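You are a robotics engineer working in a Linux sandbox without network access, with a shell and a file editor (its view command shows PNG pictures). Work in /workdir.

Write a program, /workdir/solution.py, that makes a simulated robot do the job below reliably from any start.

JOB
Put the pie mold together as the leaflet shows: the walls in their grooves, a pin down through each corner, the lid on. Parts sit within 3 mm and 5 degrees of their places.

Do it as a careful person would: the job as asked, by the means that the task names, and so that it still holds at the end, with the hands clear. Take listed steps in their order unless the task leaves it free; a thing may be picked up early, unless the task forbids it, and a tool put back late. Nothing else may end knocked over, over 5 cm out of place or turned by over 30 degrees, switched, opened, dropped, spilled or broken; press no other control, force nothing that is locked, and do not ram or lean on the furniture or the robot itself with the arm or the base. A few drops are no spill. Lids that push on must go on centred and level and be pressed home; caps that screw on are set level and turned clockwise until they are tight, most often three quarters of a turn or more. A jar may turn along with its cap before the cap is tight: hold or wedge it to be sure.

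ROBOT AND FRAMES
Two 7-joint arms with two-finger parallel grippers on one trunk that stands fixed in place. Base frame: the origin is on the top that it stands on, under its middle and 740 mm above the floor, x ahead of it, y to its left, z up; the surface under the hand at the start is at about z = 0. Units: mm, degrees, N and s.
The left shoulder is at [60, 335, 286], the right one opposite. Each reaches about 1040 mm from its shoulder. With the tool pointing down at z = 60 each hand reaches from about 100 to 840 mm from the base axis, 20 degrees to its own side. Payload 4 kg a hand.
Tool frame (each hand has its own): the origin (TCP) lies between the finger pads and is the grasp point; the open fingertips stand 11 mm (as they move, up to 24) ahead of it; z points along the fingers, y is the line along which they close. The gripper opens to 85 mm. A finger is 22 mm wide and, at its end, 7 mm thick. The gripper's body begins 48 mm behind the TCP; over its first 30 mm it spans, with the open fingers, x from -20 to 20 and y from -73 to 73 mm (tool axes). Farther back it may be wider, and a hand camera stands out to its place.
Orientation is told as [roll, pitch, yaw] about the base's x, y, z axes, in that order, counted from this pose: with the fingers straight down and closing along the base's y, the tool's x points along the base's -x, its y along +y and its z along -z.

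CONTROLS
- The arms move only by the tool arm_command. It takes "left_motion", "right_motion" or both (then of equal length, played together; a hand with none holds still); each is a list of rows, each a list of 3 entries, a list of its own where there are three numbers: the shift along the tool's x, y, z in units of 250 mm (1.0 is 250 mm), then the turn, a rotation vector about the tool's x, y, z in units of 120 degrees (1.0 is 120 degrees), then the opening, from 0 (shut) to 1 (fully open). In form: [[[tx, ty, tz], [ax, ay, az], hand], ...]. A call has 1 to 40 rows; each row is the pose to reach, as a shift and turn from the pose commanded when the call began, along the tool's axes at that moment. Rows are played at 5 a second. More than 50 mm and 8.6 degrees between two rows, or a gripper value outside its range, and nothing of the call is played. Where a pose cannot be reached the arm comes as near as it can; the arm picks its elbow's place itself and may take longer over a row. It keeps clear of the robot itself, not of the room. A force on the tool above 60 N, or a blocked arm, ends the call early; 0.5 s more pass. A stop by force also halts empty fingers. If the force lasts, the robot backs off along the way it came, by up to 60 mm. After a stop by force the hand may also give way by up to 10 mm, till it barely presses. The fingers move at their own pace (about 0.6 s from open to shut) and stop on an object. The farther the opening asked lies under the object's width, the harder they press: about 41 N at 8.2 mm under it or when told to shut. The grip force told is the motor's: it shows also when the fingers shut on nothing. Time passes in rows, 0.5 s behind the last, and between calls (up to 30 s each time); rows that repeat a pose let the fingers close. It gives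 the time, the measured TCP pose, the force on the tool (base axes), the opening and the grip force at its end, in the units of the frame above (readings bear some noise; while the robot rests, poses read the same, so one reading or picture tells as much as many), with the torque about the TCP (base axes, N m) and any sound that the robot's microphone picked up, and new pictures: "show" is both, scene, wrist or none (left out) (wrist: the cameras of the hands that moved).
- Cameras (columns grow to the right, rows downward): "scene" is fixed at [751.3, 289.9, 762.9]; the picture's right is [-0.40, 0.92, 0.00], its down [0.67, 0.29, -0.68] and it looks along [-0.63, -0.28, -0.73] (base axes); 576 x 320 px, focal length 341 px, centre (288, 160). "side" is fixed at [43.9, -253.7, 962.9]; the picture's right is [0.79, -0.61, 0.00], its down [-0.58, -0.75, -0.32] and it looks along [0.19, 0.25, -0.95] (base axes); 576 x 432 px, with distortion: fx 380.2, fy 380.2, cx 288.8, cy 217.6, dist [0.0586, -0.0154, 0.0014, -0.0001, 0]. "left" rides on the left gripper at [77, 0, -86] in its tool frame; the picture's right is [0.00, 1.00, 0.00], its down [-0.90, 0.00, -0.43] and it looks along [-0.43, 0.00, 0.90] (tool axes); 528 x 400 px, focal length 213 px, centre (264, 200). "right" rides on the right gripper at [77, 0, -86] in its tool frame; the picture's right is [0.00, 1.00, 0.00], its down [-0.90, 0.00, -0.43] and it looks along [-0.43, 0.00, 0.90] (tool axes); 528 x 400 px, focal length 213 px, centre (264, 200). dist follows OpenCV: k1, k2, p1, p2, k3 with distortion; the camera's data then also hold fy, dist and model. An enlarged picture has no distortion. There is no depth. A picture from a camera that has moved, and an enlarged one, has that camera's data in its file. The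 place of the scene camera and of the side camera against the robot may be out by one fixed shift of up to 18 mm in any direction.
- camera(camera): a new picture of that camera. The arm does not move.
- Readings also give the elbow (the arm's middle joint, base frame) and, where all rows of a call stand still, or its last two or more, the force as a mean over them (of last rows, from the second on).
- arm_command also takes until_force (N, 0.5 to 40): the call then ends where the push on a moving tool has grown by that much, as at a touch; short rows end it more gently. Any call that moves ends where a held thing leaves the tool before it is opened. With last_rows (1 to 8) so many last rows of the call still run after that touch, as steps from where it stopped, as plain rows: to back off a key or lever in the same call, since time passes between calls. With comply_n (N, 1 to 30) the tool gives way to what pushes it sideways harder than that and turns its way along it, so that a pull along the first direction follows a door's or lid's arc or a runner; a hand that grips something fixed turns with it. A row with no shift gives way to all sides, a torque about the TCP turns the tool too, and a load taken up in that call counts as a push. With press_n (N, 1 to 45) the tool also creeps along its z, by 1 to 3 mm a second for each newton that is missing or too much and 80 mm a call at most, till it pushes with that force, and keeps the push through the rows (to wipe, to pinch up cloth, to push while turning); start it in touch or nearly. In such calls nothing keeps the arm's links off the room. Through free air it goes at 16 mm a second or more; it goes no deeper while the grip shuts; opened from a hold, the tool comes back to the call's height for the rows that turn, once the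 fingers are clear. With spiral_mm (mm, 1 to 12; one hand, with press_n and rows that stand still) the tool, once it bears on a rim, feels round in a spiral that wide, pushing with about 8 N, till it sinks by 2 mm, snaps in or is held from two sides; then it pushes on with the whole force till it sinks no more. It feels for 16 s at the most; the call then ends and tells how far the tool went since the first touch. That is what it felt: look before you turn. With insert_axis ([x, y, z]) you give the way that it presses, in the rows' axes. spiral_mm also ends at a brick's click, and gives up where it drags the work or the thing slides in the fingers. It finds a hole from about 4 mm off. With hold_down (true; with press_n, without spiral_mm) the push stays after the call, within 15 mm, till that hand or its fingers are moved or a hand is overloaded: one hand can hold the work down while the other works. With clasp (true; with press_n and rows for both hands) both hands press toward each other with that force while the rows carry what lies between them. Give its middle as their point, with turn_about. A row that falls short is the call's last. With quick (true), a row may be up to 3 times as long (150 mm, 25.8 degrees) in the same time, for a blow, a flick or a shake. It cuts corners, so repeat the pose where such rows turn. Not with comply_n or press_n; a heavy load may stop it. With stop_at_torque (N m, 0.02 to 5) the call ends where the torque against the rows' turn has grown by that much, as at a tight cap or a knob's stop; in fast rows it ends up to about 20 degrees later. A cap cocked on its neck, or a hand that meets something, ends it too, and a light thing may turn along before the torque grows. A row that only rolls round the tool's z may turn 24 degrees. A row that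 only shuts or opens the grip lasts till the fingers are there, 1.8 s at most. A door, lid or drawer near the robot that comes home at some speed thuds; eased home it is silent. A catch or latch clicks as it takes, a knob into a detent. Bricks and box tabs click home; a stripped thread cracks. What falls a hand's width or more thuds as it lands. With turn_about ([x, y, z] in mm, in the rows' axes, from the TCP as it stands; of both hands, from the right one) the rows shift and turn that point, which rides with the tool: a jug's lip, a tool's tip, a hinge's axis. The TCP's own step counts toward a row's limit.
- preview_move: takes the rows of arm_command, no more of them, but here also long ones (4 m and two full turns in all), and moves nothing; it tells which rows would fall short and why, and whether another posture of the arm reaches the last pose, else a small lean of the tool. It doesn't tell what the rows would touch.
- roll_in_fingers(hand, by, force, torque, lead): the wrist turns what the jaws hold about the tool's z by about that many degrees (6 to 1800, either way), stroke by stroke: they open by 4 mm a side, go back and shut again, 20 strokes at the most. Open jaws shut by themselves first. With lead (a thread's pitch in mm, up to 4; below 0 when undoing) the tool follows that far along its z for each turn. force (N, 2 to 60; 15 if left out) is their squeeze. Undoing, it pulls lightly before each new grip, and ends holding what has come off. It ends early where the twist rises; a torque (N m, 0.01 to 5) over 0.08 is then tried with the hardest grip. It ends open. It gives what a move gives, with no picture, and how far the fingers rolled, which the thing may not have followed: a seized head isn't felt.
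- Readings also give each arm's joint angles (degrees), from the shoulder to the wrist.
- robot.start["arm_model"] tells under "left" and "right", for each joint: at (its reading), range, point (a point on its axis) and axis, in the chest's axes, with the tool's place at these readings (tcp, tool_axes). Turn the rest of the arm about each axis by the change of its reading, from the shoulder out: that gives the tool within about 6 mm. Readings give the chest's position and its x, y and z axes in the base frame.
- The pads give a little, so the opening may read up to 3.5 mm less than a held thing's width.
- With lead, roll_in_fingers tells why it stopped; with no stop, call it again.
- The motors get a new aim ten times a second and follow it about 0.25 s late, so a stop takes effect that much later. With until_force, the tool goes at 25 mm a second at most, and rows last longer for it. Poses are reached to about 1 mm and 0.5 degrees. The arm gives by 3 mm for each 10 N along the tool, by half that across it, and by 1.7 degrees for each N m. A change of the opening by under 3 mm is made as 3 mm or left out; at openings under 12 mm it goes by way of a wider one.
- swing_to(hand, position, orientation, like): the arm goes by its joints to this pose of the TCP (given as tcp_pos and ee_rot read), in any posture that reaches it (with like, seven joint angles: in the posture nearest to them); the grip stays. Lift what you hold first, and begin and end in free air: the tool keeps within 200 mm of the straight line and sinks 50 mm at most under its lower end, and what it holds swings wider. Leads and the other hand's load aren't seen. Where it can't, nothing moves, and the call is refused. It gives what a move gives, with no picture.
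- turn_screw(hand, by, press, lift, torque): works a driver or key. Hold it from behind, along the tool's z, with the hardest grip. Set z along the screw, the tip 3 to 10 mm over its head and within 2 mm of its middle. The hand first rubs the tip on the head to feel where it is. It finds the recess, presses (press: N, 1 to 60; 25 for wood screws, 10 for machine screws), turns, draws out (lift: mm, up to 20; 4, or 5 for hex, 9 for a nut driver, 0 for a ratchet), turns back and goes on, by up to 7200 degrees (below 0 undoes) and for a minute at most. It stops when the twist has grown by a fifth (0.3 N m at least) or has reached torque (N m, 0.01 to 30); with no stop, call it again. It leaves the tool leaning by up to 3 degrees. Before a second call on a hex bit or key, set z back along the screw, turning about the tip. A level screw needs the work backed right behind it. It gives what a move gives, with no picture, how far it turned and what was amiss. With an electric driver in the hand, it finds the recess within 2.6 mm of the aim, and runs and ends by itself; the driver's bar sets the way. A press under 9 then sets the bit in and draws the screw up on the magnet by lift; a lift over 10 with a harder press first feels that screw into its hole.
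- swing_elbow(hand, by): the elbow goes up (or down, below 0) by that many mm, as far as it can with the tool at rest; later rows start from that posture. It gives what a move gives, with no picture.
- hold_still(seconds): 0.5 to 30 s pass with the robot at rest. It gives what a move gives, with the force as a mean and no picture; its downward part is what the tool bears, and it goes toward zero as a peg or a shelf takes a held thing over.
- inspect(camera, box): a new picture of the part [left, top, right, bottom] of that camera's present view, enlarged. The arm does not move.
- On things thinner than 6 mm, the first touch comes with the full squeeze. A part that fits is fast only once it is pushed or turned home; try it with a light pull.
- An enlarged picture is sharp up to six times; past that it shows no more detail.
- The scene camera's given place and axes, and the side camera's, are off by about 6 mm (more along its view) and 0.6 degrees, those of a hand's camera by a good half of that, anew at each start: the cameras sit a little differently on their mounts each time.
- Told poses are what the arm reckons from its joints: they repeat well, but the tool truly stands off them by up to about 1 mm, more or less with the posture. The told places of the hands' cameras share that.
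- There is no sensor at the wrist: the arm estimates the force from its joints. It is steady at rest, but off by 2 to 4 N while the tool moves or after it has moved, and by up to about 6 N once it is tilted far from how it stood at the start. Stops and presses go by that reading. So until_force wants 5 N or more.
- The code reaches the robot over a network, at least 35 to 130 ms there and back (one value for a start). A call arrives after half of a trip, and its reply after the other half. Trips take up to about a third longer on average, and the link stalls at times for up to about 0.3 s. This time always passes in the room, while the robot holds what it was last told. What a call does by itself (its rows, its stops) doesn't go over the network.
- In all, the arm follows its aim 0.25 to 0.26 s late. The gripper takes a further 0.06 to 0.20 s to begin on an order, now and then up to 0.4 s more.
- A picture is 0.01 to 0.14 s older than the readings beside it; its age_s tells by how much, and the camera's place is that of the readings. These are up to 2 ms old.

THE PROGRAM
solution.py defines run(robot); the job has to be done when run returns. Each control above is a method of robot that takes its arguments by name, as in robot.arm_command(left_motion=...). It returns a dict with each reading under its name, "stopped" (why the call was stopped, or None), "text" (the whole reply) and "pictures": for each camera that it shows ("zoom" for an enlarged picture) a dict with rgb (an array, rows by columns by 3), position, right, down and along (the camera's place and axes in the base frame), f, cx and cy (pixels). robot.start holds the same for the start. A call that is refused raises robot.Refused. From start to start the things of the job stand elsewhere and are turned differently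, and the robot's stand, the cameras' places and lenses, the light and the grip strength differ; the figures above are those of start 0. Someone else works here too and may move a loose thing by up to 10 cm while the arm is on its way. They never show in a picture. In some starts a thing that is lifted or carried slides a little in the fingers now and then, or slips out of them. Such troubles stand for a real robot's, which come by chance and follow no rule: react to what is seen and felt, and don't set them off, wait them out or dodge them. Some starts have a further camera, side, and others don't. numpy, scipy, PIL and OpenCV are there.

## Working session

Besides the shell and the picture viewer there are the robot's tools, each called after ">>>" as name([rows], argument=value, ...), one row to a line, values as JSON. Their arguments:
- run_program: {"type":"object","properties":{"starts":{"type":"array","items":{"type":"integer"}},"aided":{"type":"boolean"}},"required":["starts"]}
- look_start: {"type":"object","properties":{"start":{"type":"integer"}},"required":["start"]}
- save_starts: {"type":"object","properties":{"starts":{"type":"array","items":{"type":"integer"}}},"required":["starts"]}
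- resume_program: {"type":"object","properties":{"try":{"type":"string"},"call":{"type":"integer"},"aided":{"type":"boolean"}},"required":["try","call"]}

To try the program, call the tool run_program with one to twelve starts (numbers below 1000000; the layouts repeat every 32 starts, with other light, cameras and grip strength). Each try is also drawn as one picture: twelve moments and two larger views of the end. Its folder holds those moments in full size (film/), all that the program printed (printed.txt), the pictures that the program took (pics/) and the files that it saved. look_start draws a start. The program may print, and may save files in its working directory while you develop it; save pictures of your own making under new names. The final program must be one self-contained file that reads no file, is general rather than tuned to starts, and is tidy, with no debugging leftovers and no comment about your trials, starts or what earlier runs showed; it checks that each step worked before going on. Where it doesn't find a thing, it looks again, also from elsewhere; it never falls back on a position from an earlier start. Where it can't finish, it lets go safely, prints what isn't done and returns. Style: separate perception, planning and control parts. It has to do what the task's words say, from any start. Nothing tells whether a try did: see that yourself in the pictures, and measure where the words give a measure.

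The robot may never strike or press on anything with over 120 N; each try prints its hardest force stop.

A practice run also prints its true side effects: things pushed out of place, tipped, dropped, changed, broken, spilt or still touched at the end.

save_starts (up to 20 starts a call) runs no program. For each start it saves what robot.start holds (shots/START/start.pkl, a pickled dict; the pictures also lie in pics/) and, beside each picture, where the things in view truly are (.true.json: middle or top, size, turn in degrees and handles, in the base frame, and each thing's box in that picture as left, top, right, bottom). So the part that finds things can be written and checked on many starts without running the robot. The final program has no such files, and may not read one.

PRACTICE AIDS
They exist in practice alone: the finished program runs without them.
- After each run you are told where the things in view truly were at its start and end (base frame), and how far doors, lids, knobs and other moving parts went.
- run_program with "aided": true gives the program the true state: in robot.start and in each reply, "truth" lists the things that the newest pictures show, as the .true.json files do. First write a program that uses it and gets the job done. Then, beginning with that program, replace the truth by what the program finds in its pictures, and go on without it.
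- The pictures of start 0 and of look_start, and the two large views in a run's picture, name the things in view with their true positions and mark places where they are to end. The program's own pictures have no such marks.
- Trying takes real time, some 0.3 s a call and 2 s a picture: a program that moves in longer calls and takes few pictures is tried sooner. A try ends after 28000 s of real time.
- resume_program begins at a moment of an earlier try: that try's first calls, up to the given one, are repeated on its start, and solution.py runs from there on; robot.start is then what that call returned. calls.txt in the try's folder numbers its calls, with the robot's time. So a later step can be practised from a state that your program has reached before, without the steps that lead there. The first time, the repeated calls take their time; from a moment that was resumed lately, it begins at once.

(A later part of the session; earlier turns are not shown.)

```bash
cd /workdir; ls -la . src dev runs | head -100; wc -l src/*.py
```

```text
.:
total 68
drwxr-xr-x  8 agent agent  4096 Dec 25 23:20 .
drwxr-xr-x 22 root  root   4096 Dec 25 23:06 ..
drwxr-xr-x  2 agent agent  4096 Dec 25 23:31 dev
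drwxr-xr-x  2 agent agent  4096 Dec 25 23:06 pics
drwxr-xr-x 20 agent agent  4096 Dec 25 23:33 runs
drwxr-xr-x 34 agent agent  4096 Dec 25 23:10 shots
-rw-r--r--  1 agent agent 33204 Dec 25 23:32 solution.py
drwxr-xr-x  2 agent agent  4096 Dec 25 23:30 src
drwxr-xr-x  3 agent agent  4096 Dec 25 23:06 start0

dev:
total 16996
drwxr-xr-x 2 agent agent    4096 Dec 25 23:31 .
drwxr-xr-x 8 agent agent    4096 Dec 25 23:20 ..
-rw-r--r-- 1 agent agent   10574 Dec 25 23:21 S.pkl
-rw-r--r-- 1 agent agent    2959 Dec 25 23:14 common.py
-rw-r--r-- 1 agent agent     463 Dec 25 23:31 dump.py
-rw-r--r-- 1 agent agent     814 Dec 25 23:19 e1.py
-rw-r--r-- 1 agent agent    1793 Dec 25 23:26 ex.py
-rw-r--r-- 1 agent agent    1233 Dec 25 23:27 g.py
-rw-r--r-- 1 agent agent     427 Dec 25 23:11 l2.py
-rw-r--r-- 1 agent agent     803 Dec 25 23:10 lay.py
-rw-r--r-- 1 agent agent    1599 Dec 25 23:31 lib.py
-rw-r--r-- 1 agent agent 2153433 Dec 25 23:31 m.png
-rw-r--r-- 1 agent agent     633 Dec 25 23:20 m0.py
-rw-r--r-- 1 agent agent 1058993 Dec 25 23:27 m1.png
-rw-r--r-- 1 agent agent    1797 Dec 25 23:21 m1.py
-rw-r--r-- 1 agent agent    2556 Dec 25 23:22 m2.py
-rw-r--r-- 1 agent agent    2768 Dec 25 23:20 meas.py
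-rw-r--r-- 1 agent agent     625 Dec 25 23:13 mont.py
-rw-r--r-- 1 agent agent  242040 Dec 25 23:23 o_b0_0.png
-rw-r--r-- 1 agent agent  221048 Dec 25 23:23 o_b0_1.png
-rw-r--r-- 1 agent agent  213556 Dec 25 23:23 o_b0_2.png
-rw-r--r-- 1 agent agent  250838 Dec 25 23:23 o_b1_0.png
-rw-r--r-- 1 agent agent  222276 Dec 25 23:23 o_b1_1.png
-rw-r--r-- 1 agent agent  218050 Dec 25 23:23 o_b1_2.png
-rw-r--r-- 1 agent agent  252544 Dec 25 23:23 o_b2_0.png
-rw-r--r-- 1 agent agent  215503 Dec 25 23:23 o_b2_1.png
-rw-r--r-- 1 agent agent  224286 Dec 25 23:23 o_b2_2.png
-rw-r--r-- 1 agent agent  257432 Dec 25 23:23 o_b3_0.png
-rw-r--r-- 1 agent agent  223728 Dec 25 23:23 o_b3_1.png
-rw-r--r-- 1 agent agent  217275 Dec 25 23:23 o_b3_2.png
-rw-r--r-- 1 agent agent  262197 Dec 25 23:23 o_b4_0.png
-rw-r--r-- 1 agent agent  232820 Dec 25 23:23 o_b4_1.png
-rw-r--r-- 1 agent agent  214472 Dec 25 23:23 o_b4_2.png
-rw-r--r-- 1 agent agent  268249 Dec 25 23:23 o_lid0_0.png
-rw-r--r-- 1 agent agent  262747 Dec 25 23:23 o_lid0_1.png
-rw-r--r-- 1 agent agent  250033 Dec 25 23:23 o_lid0_2.png
-rw-r--r-- 1 agent agent  292956 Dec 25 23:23 o_lid1_0.png
-rw-r--r-- 1 agent agent  266394 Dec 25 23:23 o_lid1_1.png
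-rw-r--r-- 1 agent agent  252567 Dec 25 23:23 o_lid1_2.png
-rw-r--r-- 1 agent agent  313692 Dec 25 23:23 o_lid2_0.png
-rw-r--r-- 1 agent agent  276913 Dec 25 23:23 o_lid2_1.png
-rw-r--r-- 1 agent agent  255604 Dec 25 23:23 o_lid2_2.png
-rw-r--r-- 1 agent agent  302680 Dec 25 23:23 o_lid3_0.png
-rw-r--r-- 1 agent agent  281183 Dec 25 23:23 o_lid3_1.png
-rw-r--r-- 1 agent agent  266831 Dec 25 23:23 o_lid3_2.png
-rw-r--r-- 1 agent agent  265461 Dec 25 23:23 o_lw0_0.png
-rw-r--r-- 1 agent agent  260553 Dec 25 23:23 o_lw0_1.png
-rw-r--r-- 1 agent agent  226483 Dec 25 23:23 o_lw0_2.png
-rw-r--r-- 1 agent agent  235267 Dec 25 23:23 o_lw1_0.png
-rw-r--r-- 1 agent agent  210292 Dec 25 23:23 o_lw1_1.png
-rw-r--r-- 1 agent agent  204162 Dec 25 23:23 o_lw1_2.png
-rw-r--r-- 1 agent agent  260877 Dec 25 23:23 o_lw2_0.png
-rw-r--r-- 1 agent agent  231683 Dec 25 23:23 o_lw2_1.png
-rw-r--r-- 1 agent agent  247650 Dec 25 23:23 o_lw2_2.png
-rw-r--r-- 1 agent agent  265623 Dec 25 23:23 o_lw3_0.png
-rw-r--r-- 1 agent agent  228560 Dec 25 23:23 o_lw3_1.png
-rw-r--r-- 1 agent agent  249203 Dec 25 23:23 o_lw3_2.png
-rw-r--r-- 1 agent agent  248890 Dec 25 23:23 o_lw4_0.png
-rw-r--r-- 1 agent agent  205438 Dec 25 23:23 o_lw4_1.png
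-rw-r--r-- 1 agent agent  207822 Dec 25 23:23 o_lw4_2.png
-rw-r--r-- 1 agent agent  263595 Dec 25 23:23 o_lw5_0.png
-rw-r--r-- 1 agent agent  227945 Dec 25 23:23 o_lw5_1.png
-rw-r--r-- 1 agent agent  230697 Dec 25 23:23 o_lw5_2.png
-rw-r--r-- 1 agent agent  256565 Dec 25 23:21 o_pin0_0.png
-rw-r--r-- 1 agent agent  282366 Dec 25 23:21 o_pin1_0.png
-rw-r--r-- 1 agent agent  299071 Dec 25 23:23 o_sw0_0.png
-rw-r--r-- 1 agent agent  277718 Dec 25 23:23 o_sw1_0.png
-rw-r--r-- 1 agent agent  291489 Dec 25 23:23 o_sw2_0.png
-rw-r--r-- 1 agent agent  302335 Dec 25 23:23 o_sw3_0.png
-rw-r--r-- 1 agent agent  283300 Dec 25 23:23 o_sw4_0.png
-rw-r--r-- 1 agent agent  538957 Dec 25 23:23 r_lw.png
-rw-r--r-- 1 agent agent  444508 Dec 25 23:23 r_sw.png

runs:
total 80
drwxr-xr-x 20 agent agent 4096 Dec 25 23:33 .
drwxr-xr-x  8 agent agent 4096 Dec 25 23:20 ..
drwxr-xr-x  4 agent agent 4096 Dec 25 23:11 003_start0
drwxr-xr-x  4 agent agent 4096 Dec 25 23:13 004_start0
drwxr-xr-x  4 agent agent 4096 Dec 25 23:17 005_start0
drwxr-xr-x  4 agent agent 4096 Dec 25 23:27 006_start0
drwxr-xr-x  4 agent agent 4096 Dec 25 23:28 007_start0
drwxr-xr-x  4 agent agent 4096 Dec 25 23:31 008_start0
drwxr-xr-x  4 agent agent 4096 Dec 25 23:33 009_start12
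drwxr-xr-x  4 agent agent 4096 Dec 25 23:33 009_start17
drwxr-xr-x  4 agent agent 4096 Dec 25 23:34 009_start18
   10 src/00_head.py
  182 src/10_geometry.py
   71 src/20_parts.py
  170 src/30_vision.py
   62 src/50_arm.py
  135 src/60_control.py
  630 total
```

```bash
cd /workdir; cat src/00_head.py src/10_geometry.py src/20_parts.py
```

```text
"""Puts the pie mold together: long walls, short walls, four corner pins, then the lid."""

import functools
import itertools

import cv2
import numpy as np
from scipy.spatial.transform import Rotation


# ======================================================================================
# Geometry: poses are 4 x 4 matrices, lengths are mm, angles are degrees
# ======================================================================================

X, Y, Z = np.eye(3)
TOOL_DOWN = np.diag([-1.0, 1.0, -1.0])


def unit(v):
    v = np.asarray(v, float)
    return v / np.maximum(np.linalg.norm(v, axis=-1, keepdims=True), 1e-9)


def turn(axis, angle):
    return Rotation.from_rotvec(unit(axis) * angle, degrees=True).as_matrix()


def pose(position=(0, 0, 0), axes=np.eye(3)):
    matrix = np.eye(4)
    matrix[:3, :3], matrix[:3, 3] = axes, position
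    return matrix


def inverse(matrix):
    axes = matrix[:3, :3].T
    return pose(-axes @ matrix[:3, 3], axes)


def apply(matrix, points):
    return np.asarray(points, float) @ matrix[:3, :3].T + matrix[:3, 3]


def shifted(matrix, shift):
    return pose(matrix[:3, 3] + shift, matrix[:3, :3])


def twisted(matrix, twist):
    """The pose after a shift and a turn about its own origin, both along the base's axes."""
    axes = Rotation.from_rotvec(twist[3:], degrees=True).as_matrix()
    return pose(matrix[:3, 3] + twist[:3], axes @ matrix[:3, :3])


def twist_between(first, second):
    spin = Rotation.from_matrix(second[:3, :3] @ first[:3, :3].T).as_rotvec(degrees=True)
    return np.concatenate([second[:3, 3] - first[:3, 3], spin])


def gap(first, second):
    """How far two poses are apart: (mm, degrees)."""
    twist = twist_between(first, second)
    return np.linalg.norm(twist[:3]), np.linalg.norm(twist[3:])


def angle_between(a, b):
    return np.degrees(np.arccos(np.clip(unit(a) @ unit(b), -1, 1)))


def heading(vector):
    return np.degrees(np.arctan2(vector[1], vector[0]))


def cross_matrix(v):
    return np.array([[0, -v[2], v[1]], [v[2], 0, -v[0]], [-v[1], v[0], 0]])


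def carry_over(source, target):
    """The matrix that takes a twist about the point source to the same motion about target."""
    matrix = np.eye(6)
    matrix[:3, 3:] = -cross_matrix(target - source) * np.pi / 180
    return matrix


class Shape:
    """A rigid thing made of boxes (x0, x1, y0, y1, z0, z1) and upright rods (x, y, radius, z0, z1).

    circles (x, y, radius, z, facing) and strokes (start, end, facing) are lines drawn on its faces.
    """

    def __init__(self, boxes=(), rods=(), circles=(), strokes=(), bevel=0.5, rod_bevels=None, spacing=3.0):
        boxes = np.array(boxes, float).reshape(-1, 3, 2)
        self.low, self.high = boxes.min(2), boxes.max(2)
        self.rods = np.array(rods, float).reshape(-1, 5)
        self.spacing = spacing
        rod_bevels = rod_bevels or [(0.0, 0.0)] * len(self.rods)
        edges = []
        for low, high in zip(self.low, self.high):
            edges += self._box_edges(low, high, bevel)
        for (x, y, radius, z0, z1), (lower, upper) in zip(self.rods, rod_bevels):
            edges += [self._circle(x, y, radius, z0, -1, lower), self._circle(x, y, radius, z1, 1, upper)]
        edges += [self._circle(*circle) for circle in circles]
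        edges += [self._line(np.array(a, float), np.array(b, float), facing, facing, 0.0) for a, b, facing in strokes]
        edges = np.vstack(edges)
        self.bounds = np.array([edges[:, :3].min(0), edges[:, :3].max(0)])
        self.skeleton = edges[:, :3]
        self.rod_bevels = rod_bevels
        self.edges = edges[self.distance(edges[:, :3] + 0.15 * (edges[:, 6:9] + edges[:, 9:12])) > 0.02]

    def _line(self, start, end, face_a, face_b, bevel):
        count = max(1, round(np.linalg.norm(end - start) / self.spacing))
        points = start + np.outer((np.arange(count) + 0.5) / count, end - start)
        rest = np.concatenate([unit(end - start), face_a, face_b, [bevel]])
        return np.hstack([points, np.tile(rest, (count, 1))])

    def _box_edges(self, low, high, bevel):
        lines = []
        for along in range(3):
            first, second = (along + 1) % 3, (along + 2) % 3
            for side_a, side_b in itertools.product((-1, 1), repeat=2):
                start = low.copy()
                start[first] = high[first] if side_a > 0 else low[first]
                start[second] = high[second] if side_b > 0 else low[second]
                end = start.copy()
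                end[along] = high[along]
                lines.append(self._line(start, end, side_a * np.eye(3)[first], side_b * np.eye(3)[second], bevel))
        return lines

    def _circle(self, x, y, radius, z, facing, bevel=None):
        count = max(12, round(3 * np.pi * radius / self.spacing))
        angles = (np.arange(count) + 0.5) * 2 * np.pi / count
        radial = np.stack([np.cos(angles), np.sin(angles), np.zeros(count)], 1)
        face = np.tile(facing * Z, (count, 1))
        return np.hstack([[x, y, z] + radius * radial, np.cross(Z, radial), face,
                          face if bevel is None else radial, np.full((count, 1), bevel or 0.0)])

    @property
    def centre(self):
        return self.bounds.mean(0)

    @property
    def radius(self):
        return np.linalg.norm(self.bounds[1] - self.bounds[0]) / 2

    def distance(self, points):
        """How far points of the shape's own frame lie outside it (below 0 inside)."""
        points = points[:, None]
        out = np.maximum(self.low - points, points - self.high)
        to_boxes = np.linalg.norm(np.maximum(out, 0), axis=2) + np.minimum(out.max(2), 0)
        radial = np.linalg.norm(points[..., :2] - self.rods[:, :2], axis=2) - self.rods[:, 2]
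        axial = np.maximum(self.rods[:, 3] - points[..., 2], points[..., 2] - self.rods[:, 4])
        to_rods = np.hypot(np.maximum(radial, 0), np.maximum(axial, 0)) + np.minimum(np.maximum(radial, axial), 0)
        return np.hstack([to_boxes, to_rods]).min(1)

    def hides(self, points, eye):
        """Which of the points the shape hides from the eye (all in the shape's own frame)."""
        rays = eye - points
        rays = np.where(np.abs(rays) < 1e-6, 1e-6, rays)[:, None]
        points = points[:, None]
        a, b = (self.low - points) / rays, (self.high - points) / rays
        hidden = (np.maximum(np.minimum(a, b).max(2), 0) < np.minimum(np.maximum(a, b).min(2), 1)).any(1)
        offset = points[..., :2] - self.rods[:, :2]
        square = (rays[..., :2] ** 2).sum(2)
        middle = -(offset * rays[..., :2]).sum(2) / square
        half = np.sqrt(np.maximum(middle ** 2 - ((offset ** 2).sum(2) - self.rods[:, 2] ** 2) / square, 0))
        a, b = (self.rods[:, 3] - points[..., 2]) / rays[..., 2], (self.rods[:, 4] - points[..., 2]) / rays[..., 2]
        enter = np.maximum(np.maximum(middle - half, np.minimum(a, b)), 0)
        leave = np.minimum(np.minimum(middle + half, np.maximum(a, b)), 1)
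        return hidden | (enter < leave).any(1)

    def outline(self, eye):
        """The edges that the eye sees: points, their directions, and whether they are contours."""
        corner, along, face_a, face_b, bevel = np.split(self.edges, [3, 6, 9, 12], axis=1)
        sight = unit(eye - corner)
        front_a, front_b = (face_a * sight).sum(1) > 0.03, (face_b * sight).sum(1) > 0.03
        contour = front_a != front_b
        outward = unit(face_a + face_b)
        across = unit(np.cross(along, sight))
        across *= np.sign((across * outward).sum(1))[:, None]
        points = corner - bevel * (face_a + face_b) + bevel * np.where(contour[:, None], across, outward)
        keep = (front_a | front_b) & (np.abs((along * sight).sum(1)) < 0.97)
        found = [(points[keep], along[keep], contour[keep], (corner + 0.1 * outward)[keep])]
        for (x, y, radius, z0, z1), (lower, upper) in zip(self.rods, self.rod_bevels):
            offset = eye[:2] - [x, y]
            if np.linalg.norm(offset) > max(radius + 1, 0.2 * abs(eye[2] - z1)):
                heights = np.arange(z0 + lower + 1, z1 - upper - 0.5, self.spacing / 1.5)
                for side in (-1, 1):
                    angle = np.arctan2(offset[1], offset[0]) + side * np.arccos(radius / np.linalg.norm(offset))
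                    radial = np.array([np.cos(angle), np.sin(angle), 0])
                    line = [x, y, 0] + radius * radial + np.outer(heights, Z)
                    found.append((line, np.tile(Z, (len(line), 1)), np.ones(len(line), bool), line + 0.15 * radial))
        points, along, contour, probes = (np.concatenate(column) for column in zip(*found))
        seen = ~self.hides(probes, eye)
        return points[seen], along[seen], contour[seen]
# ======================================================================================
# The kit: shapes of the parts, and their places on the base
# ======================================================================================

WALL_HEIGHT, WALL_THICKNESS = 66.0, 2.5
GROOVE_FLOOR, BOARD_TOP = 4.0, 8.0
CORNER = np.array([84.25, 44.25])
PIN_LENGTH, PIN_SHAFT, PIN_HEAD_WIDTH = 68.0, 48.0, 14.0
LID_HEIGHT, LID_LIP, KNOB_WIDTH = 32.0, 5.0, 23.5


def wall_shape(plate, foot, knuckle, knuckle_low, chevrons):
    """Origin under the middle of the foot, x along the wall, y out of the mold, z up."""
    boxes = [(-foot, foot, -5.7, 5.7, 0, 3.8), (-plate, plate, -1.25, 1.25, 3.8, WALL_HEIGHT)]
    rods, circles, strokes = [], [], []
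    for end in (-1, 1):
        boxes.append((end * (knuckle - 25.4), end * (knuckle - 5.5), 2.5, 5.1, knuckle_low + 1.9, knuckle_low + 17.7))
        rods.append((end * knuckle, 7.9, 6.1, knuckle_low, knuckle_low + 19.3))
        circles.append((end * knuckle, 7.9, 3.8, knuckle_low + 19.3, 1))
    for x in 8.0 * np.arange(-chevrons, chevrons + 1):
        strokes += [((x - 3, 1.6, 34), (x + 4.5, 1.6, z), Y) for z in (11, 57.5)]
    shape = Shape(boxes, rods, circles, strokes, bevel=0.4)
    shape.half_plate, shape.knuckle_top = plate, np.array([knuckle, 7.9, knuckle_low + 19.3])
    return shape


def base_shape():
    boxes = [(-87.5, 87.5, -47.5, 47.5, 0, GROOVE_FLOOR), (-70.2, 70.2, -29.8, 29.8, GROOVE_FLOOR, 8)]
    for side in (-1, 1):
        boxes += [(-87.5, 87.5, side * 42.7, side * 47.5, GROOVE_FLOOR, 8),
                  (side * 82.7, side * 87.5, -42.7, 42.7, GROOVE_FLOOR, 8)]
        boxes += [(side * 70.6, side * 82.7, end * 30.6, end * 42.7, GROOVE_FLOOR, 8) for end in (-1, 1)]
    return Shape(boxes, bevel=0.8, spacing=4.0)


LONG_WALL = wall_shape(74.4, 69.8, CORNER[0], 25.8, 6)
SHORT_WALL = wall_shape(37.6, 29.6, CORNER[1], 45.7, 1)
BASE = base_shape()
LID = Shape([(-78, 78, -38, 38, LID_LIP, 8), (-74.3, 74.3, -34, 34, 0, LID_LIP)],
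            [(0, 0, 6.5, 8, 16), (0, 0, KNOB_WIDTH / 2, 16, LID_HEIGHT)], bevel=0.8, rod_bevels=[(0, 0), (3, 3)])
PIN = Shape([], [(0, 0, 2.2, 0, PIN_SHAFT), (0, 0, PIN_HEAD_WIDTH / 2, PIN_SHAFT, PIN_LENGTH)],
            rod_bevels=[(2.0, 0), (0.5, 2.8)], spacing=1.5)
LEAFLET = Shape([(-210, 210, -1.5, 1.5, 0, 310)], spacing=12.0)

# ======================================================================================
# The robot's own shapes
# ======================================================================================

FULL_OPENING, WRIST_BACK = 85.0, 309.5
ARM_FOOT = Shape([], [(0, 0, 52, 0, 200), (0, 0, 66, 200, 340)], spacing=15.0)
TRUNK = Shape([], [(0, 0, 52, 0, 130), (-10, 0, 32, 130, 900)], spacing=15.0)


def fingertip(opening):
    """How far ahead of the TCP the fingers end; they swing forward as they shut."""
    return -32.7 + np.sqrt(57.15 ** 2 - (opening / 2 - 5) ** 2)


@functools.lru_cache(maxsize=None)
def hand_shape(opening):
    """Fingers, linkage, palm, cameras and wrist in the tool frame."""
    inner, tip = opening / 2, fingertip(opening)
    boxes = [(-20, 20, -42, 42, -95, -48), (-54, -26, -18, 18, -122, -78),
             (38, 101, -22, 22, -128, -97), (88, 101, -22, 22, -97, -80), (36, 86, -44, 44, -181, -122)]
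    for side in (-1, 1):
        boxes += [(-11, 11, side * inner, side * (inner + 7), tip - 37.5, tip),
                  (-9, 9, side * (inner + 7), side * (inner + 13.5), tip - 37.5, tip - 6),
                  (-19.5, 19.5, side * max(inner - 8, 0), side * (inner + 31), tip - 52, tip - 37.5),
                  (-19.5, 19.5, side * max(inner - 25, 0), side * (0.55 * inner + 50), tip - 70, tip - 52),
                  (-14, 14, side * 20, side * (0.25 * inner + 63), -92, tip - 70)]
    return Shape(boxes, [(0, 0, 39, -260, -95), (0, 0, 50, -WRIST_BACK - 45, -260)], spacing=7.0)
```

```bash
cd /workdir; cat src/30_vision.py src/50_arm.py
```

```text
# ======================================================================================
# Perception: pictures, and fitting the shapes to their edges
# ======================================================================================

class Mount:
    """How a hand's camera truly sits against the place that is told for it."""

    def __init__(self):
        self.error = np.eye(4)


class Shot:
    """One place of a camera; all the pictures taken from there share it."""

    def __init__(self, told, mount, hand=()):
        self.told, self.mount, self.hand = told, mount, list(hand)
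        self.slack = np.eye(4)

    @property
    def pose(self):
        return self.told @ self.mount.error @ self.slack


class View:
    """One picture with its edges."""

    def __init__(self, picture, shot):
        self.rgb, self.shot = picture["rgb"], shot
        self.focal, self.middle = picture["f"], np.array([picture["cx"], picture["cy"]]) - 0.5
        self.size = np.array(self.rgb.shape[1::-1])
        shade = cv2.GaussianBlur(np.log(self.rgb.astype(np.float32) + 14), (0, 0), 0.8)
        dx, dy = cv2.Scharr(shade, -1, 1, 0) / 32, cv2.Scharr(shade, -1, 0, 1) / 32
        # Edge energy with its direction as a doubled angle, so that the sign of the contrast drops out.
        energy = np.dstack([(dx * dx - dy * dy).mean(2), (2 * dx * dy).mean(2)])
        self.energy = cv2.GaussianBlur(energy, (0, 0), 0.5)
        self.grain = float(np.clip(np.percentile(np.linalg.norm(self.energy[::3, ::3], axis=2), 40) ** 0.5, 0.004, 0.016))

    @staticmethod
    def told_pose(picture):
        axes = np.stack([picture["right"], picture["down"], picture["along"]], 1)
        return pose(picture["position"], Rotation.from_matrix(axes).as_matrix())

    @property
    def eye(self):
        return self.shot.pose[:3, 3]

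    def project(self, points):
        """Pixels and depths of points in the base frame."""
        local = apply(inverse(self.shot.pose), points)
        depth = np.maximum(local[..., 2], 1e-3)
        return self.middle + self.focal * local[..., :2] / depth[..., None], depth

    def contains(self, pixels, margin=2):
        return ((pixels > margin) & (pixels < self.size - 1 - margin)).all(-1)

    def rays(self, pixels):
        local = np.concatenate([(np.asarray(pixels) - self.middle) / self.focal, np.ones(np.shape(pixels)[:-1] + (1,))], -1)
        return local @ self.shot.pose[:3, :3].T

    def on_level(self, pixels, height):
        rays = self.rays(pixels)
        return self.eye + rays * ((height - self.eye[2]) / np.minimum(rays[..., 2:], -1e-3))

    def outline(self, body, others=()):
        """The body's edges that show here: points, pixels, their normals, depths and weights."""
        eye = self.eye
        points, along, contour = body.shape.outline(apply(inverse(body.pose), eye))
        points, along = apply(body.pose, points), along @ body.pose[:3, :3].T
        pixels, depth = self.project(points)
        keep = self.contains(pixels) & (depth > 20)
        for other in [*others, *self.shot.hand]:
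            if other is not body and keep.any() and other.may_hide(body, eye):
                back = inverse(other.pose)
                lifted = points[keep] + 0.6 * unit(eye - points[keep])
                keep[keep] = ~other.shape.hides(apply(back, lifted), apply(back, eye))
        points, along, pixels, depth = points[keep], along[keep], pixels[keep], depth[keep]
        tangent = unit(self.project(points + 0.5 * along)[0] - pixels)
        return points, pixels, tangent[:, ::-1] * [-1, 1], depth, np.where(contour[keep], 1.0, 0.5)

    def edge_offsets(self, pixels, normals, spread):
        """For each pixel: where along its normal an edge lies, within about spread, and how surely."""
        steps = np.arange(-np.ceil(2.5 * spread.max()) - 1, np.ceil(2.5 * spread.max()) + 1.1, 0.67)
        line = (pixels[:, None] + steps[:, None] * normals[:, None]).astype(np.float32)
        tangent = (normals[:, None, ::-1] * [-1.5, 1.5]).astype(np.float32)
        energy = sum(cv2.remap(self.energy, line + side * tangent, None, cv2.INTER_LINEAR) for side in (-1, 0, 1)) / 3
        doubled = np.stack([normals[:, 0] ** 2 - normals[:, 1] ** 2, 2 * normals[:, 0] * normals[:, 1]], 1)
        aligned = (energy * doubled[:, None]).sum(2)
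        strength = np.sqrt(np.maximum(3 * aligned - 2 * np.linalg.norm(energy, axis=2), 0))
        before, here, after = strength[:, :-2], strength[:, 1:-1], strength[:, 2:]
        peak = (here > before) & (here >= after)
        offsets = steps[1:-1] + 0.335 * (before - after) / np.minimum(before - 2 * here + after, -1e-9) * peak
        weights = peak * here ** 3 / (here ** 3 + (2.5 * self.grain) ** 3) * np.exp(-0.5 * (offsets / spread[:, None]) ** 2)
        best = weights.argmax(1)
        rows = np.arange(len(best))
        share = weights ** 2
        return (share * offsets).sum(1) / (share.sum(1) + 1e-12), weights[rows, best]


class Body:
    """A shape at a pose."""

    def __init__(self, shape, place):
        self.shape, self.pose = shape, place

    @property
    def centre(self):
        return apply(self.pose, self.shape.centre)

    def may_hide(self, body, eye):
        line = body.centre - eye
        share = np.clip((self.centre - eye) @ line / (line @ line), 0, 1)
        return np.linalg.norm(eye + share * line - self.centre) < self.shape.radius + body.shape.radius

    def distance(self, points):
        return self.shape.distance(apply(inverse(self.pose), points))


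def edge_evidence(view, body, others, reach):
    """Normal equations for a twist of the body, from the edges within about reach (mm) of its outline."""
    points, pixels, normals, depth, weights = view.outline(body, others)
    if len(points) < 4:
        return np.zeros((6, 6)), np.zeros(6), 0.0, 0.0
    scale = view.focal / depth
    spread = np.maximum(reach * scale, 0.9)
    offsets, sure = view.edge_offsets(pixels, normals, spread)
    slope = -(normals * (pixels - view.middle)).sum(1, keepdims=True) / view.focal
    push = scale[:, None] * np.hstack([normals, slope]) @ view.shot.pose[:3, :3].T
    jacobian = np.hstack([push, np.cross(points - body.pose[:3, 3], push) * np.pi / 180])
    trust = weights * sure / (0.5 ** 2 + (0.35 * scale) ** 2 + (0.5 * spread) ** 2) / 4
    return (jacobian.T * trust) @ jacobian, jacobian.T @ (trust * offsets), weights @ sure, weights.sum()


def adjust(bodies, views, reaches, priors=None, others=(), slack=(0.5, 0.1), mounts=False):
    """Moves the bodies, and a little the cameras, until their outlines lie on the pictures' edges.

    priors maps a body to (pose, six spreads). Gives each body's share of edges that were found.
    """
    priors = priors or {}
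    shots = list(dict.fromkeys(view.shot for view in views)) if slack else []
    rigs = list(dict.fromkeys(view.shot.mount for view in views)) if mounts else []
    unknowns = [*bodies, *shots, *rigs]
    slot = {item: slice(6 * i, 6 * i + 6) for i, item in enumerate(unknowns)}
    scene = [*bodies, *others]
    for reach in reaches:
        matrix, vector = np.zeros((6 * len(unknowns),) * 2), np.zeros(6 * len(unknowns))
        tally = {body: np.zeros(2) for body in bodies}
        for view, body in itertools.product(views, bodies):
            stiffness, pull, found, total = edge_evidence(view, body, scene, reach)
            tally[body] += found, total
            camera = -carry_over(view.eye, body.pose[:3, 3]) @ np.kron(np.eye(2), view.shot.pose[:3, :3])
            links = [(slot[body], np.eye(6))] + [(slot[item], camera) for item in (view.shot, view.shot.mount) if item in slot]
            for rows, left in links:
                vector[rows] += left.T @ pull
                for columns, right in links:
                    matrix[rows, columns] += left.T @ stiffness @ right
        beliefs = [(body, twist_between(body.pose, anchor), spreads) for body, (anchor, spreads) in priors.items()]
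        beliefs += [(shot, twist_between(shot.slack, np.eye(4)), np.repeat(slack, 3)) for shot in shots]
        beliefs += [(rig, twist_between(rig.error, np.eye(4)), np.repeat((4.0, 0.4), 3)) for rig in rigs]
        for item, back, spreads in beliefs:
            weight = 1 / np.asarray(spreads, float) ** 2
            matrix[slot[item], slot[item]] += np.diag(weight)
            vector[slot[item]] += weight * back
        step = np.linalg.solve(matrix + 0.05 / (0.5 + reach) * np.eye(len(vector)), vector)
        for body in bodies:
            body.pose = twisted(body.pose, step[slot[body]])
        for shot in shots:
            shot.slack = twisted(shot.slack, step[slot[shot]])
        for rig in rigs:
            rig.error = twisted(rig.error, step[slot[rig]])
    return [tally[body][0] / max(tally[body][1], 20.0) for body in bodies]
# ======================================================================================
# Planning: the arms' kinematics
# ======================================================================================

class Chain:
    """One arm's joints."""

    def __init__(self, model, chest):
        self.at, self.limits = np.array(model["at"]), np.array(model["range"])
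        self.points = apply(chest, model["point"])
        self.axes = unit(np.array(model["axis"]) @ chest[:3, :3].T)
        self.tool = chest @ pose(model["tcp"], Rotation.from_matrix(np.array(model["tool_axes"]).T).as_matrix())
        self.root = self.points[0] * [1, 1, 0]

    def forward(self, joints):
        """For rows of joint angles: the tool's place and axes, and each joint's point and axis."""
        axes, shift = np.tile(np.eye(3), (len(joints), 1, 1)), np.zeros((len(joints), 3))
        points, directions = [], []
        for point, axis, angle in zip(self.points, self.axes, np.radians(joints - self.at).T):
            points.append(axes @ point + shift)
            directions.append(axes @ axis)
            cross = cross_matrix(axis)
            axes = axes @ (np.eye(3) + np.sin(angle)[:, None, None] * cross + (1 - np.cos(angle))[:, None, None] * (cross @ cross))
            shift = points[-1] - axes @ point
        return axes @ self.tool[:3, 3] + shift, axes @ self.tool[:3, :3], np.stack(points, 1), np.stack(directions, 1)

    def solve(self, targets, joints, rounds=25):
        """Joint angles that reach each target from a first guess each, and whether they do."""
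        targets, joints = np.asarray(targets), np.array(joints, float)
        for _ in range(rounds):
            place, axes, points, directions = self.forward(joints)
            spin = Rotation.from_matrix(targets[:, :3, :3] @ axes.transpose(0, 2, 1)).as_rotvec()
            error = np.hstack([(targets[:, :3, 3] - place) / 300, spin])
            jacobian = np.concatenate([np.cross(directions, place[:, None] - points) / 300, directions], 2)
            square = jacobian.transpose(0, 2, 1) @ jacobian + 0.002 * np.eye(6)
            step = np.degrees(jacobian @ np.linalg.solve(square, error[..., None]))[..., 0]
            joints += step / np.maximum(1, np.abs(step).max(1, keepdims=True) / 30)
        return joints, np.abs(error).max(1) < 0.003

    def strain(self, joints):
        """How awkward postures are; infinite outside the joints' ranges."""
        margin = np.minimum(joints - self.limits[:, 0], self.limits[:, 1] - joints)
        cost = (np.maximum(0, 1 - margin / [30, 20, 30, 12, 30, 15, 30]) ** 2).sum(-1) * 3
        cost += (joints[..., 0] / 150) ** 2 + (joints[..., 2] / 90) ** 2 + (joints[..., 4] / 120) ** 2
        cost += np.maximum(0, 1 - np.abs(joints[..., 5]) / 25) + np.maximum(0, 1 - joints[..., 3] / 40)
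        return np.where(margin.min(-1) > 2, cost, np.inf)

    def postures(self, targets):
        """For each target several postures, with the elbow at several heights, and their strains."""
        targets = np.asarray(targets)
        wrists = targets[:, :3, 3] - WRIST_BACK * targets[:, :3, 2] - self.root
        bearing = np.degrees(np.arctan2(wrists[:, 1], wrists[:, 0])) * self.axes[0, 2]
        swivels = (0, -35, 35, -70, 70)
        seeds = np.array([[[b - 0.8 * swivel, 25, swivel, 90, 0, 65, 0] for swivel in swivels] for b in bearing]).reshape(-1, 7)
        targets = np.repeat(targets, len(swivels), 0)
        axes = self.forward(seeds)[1]
        roll = np.einsum("ni,nij->nj", targets[:, :3, 0], axes)
        seeds[:, 6] = np.degrees(np.arctan2(roll[:, 1], roll[:, 0])) * np.sign(self.axes[6] @ self.tool[:3, 2])
        joints, reached = self.solve(targets, seeds)
        joints = (joints + 180) % 360 - 180
        strain = np.where(reached, self.strain(joints), np.inf)
        return joints.reshape(-1, len(swivels), 7), strain.reshape(-1, len(swivels))
```

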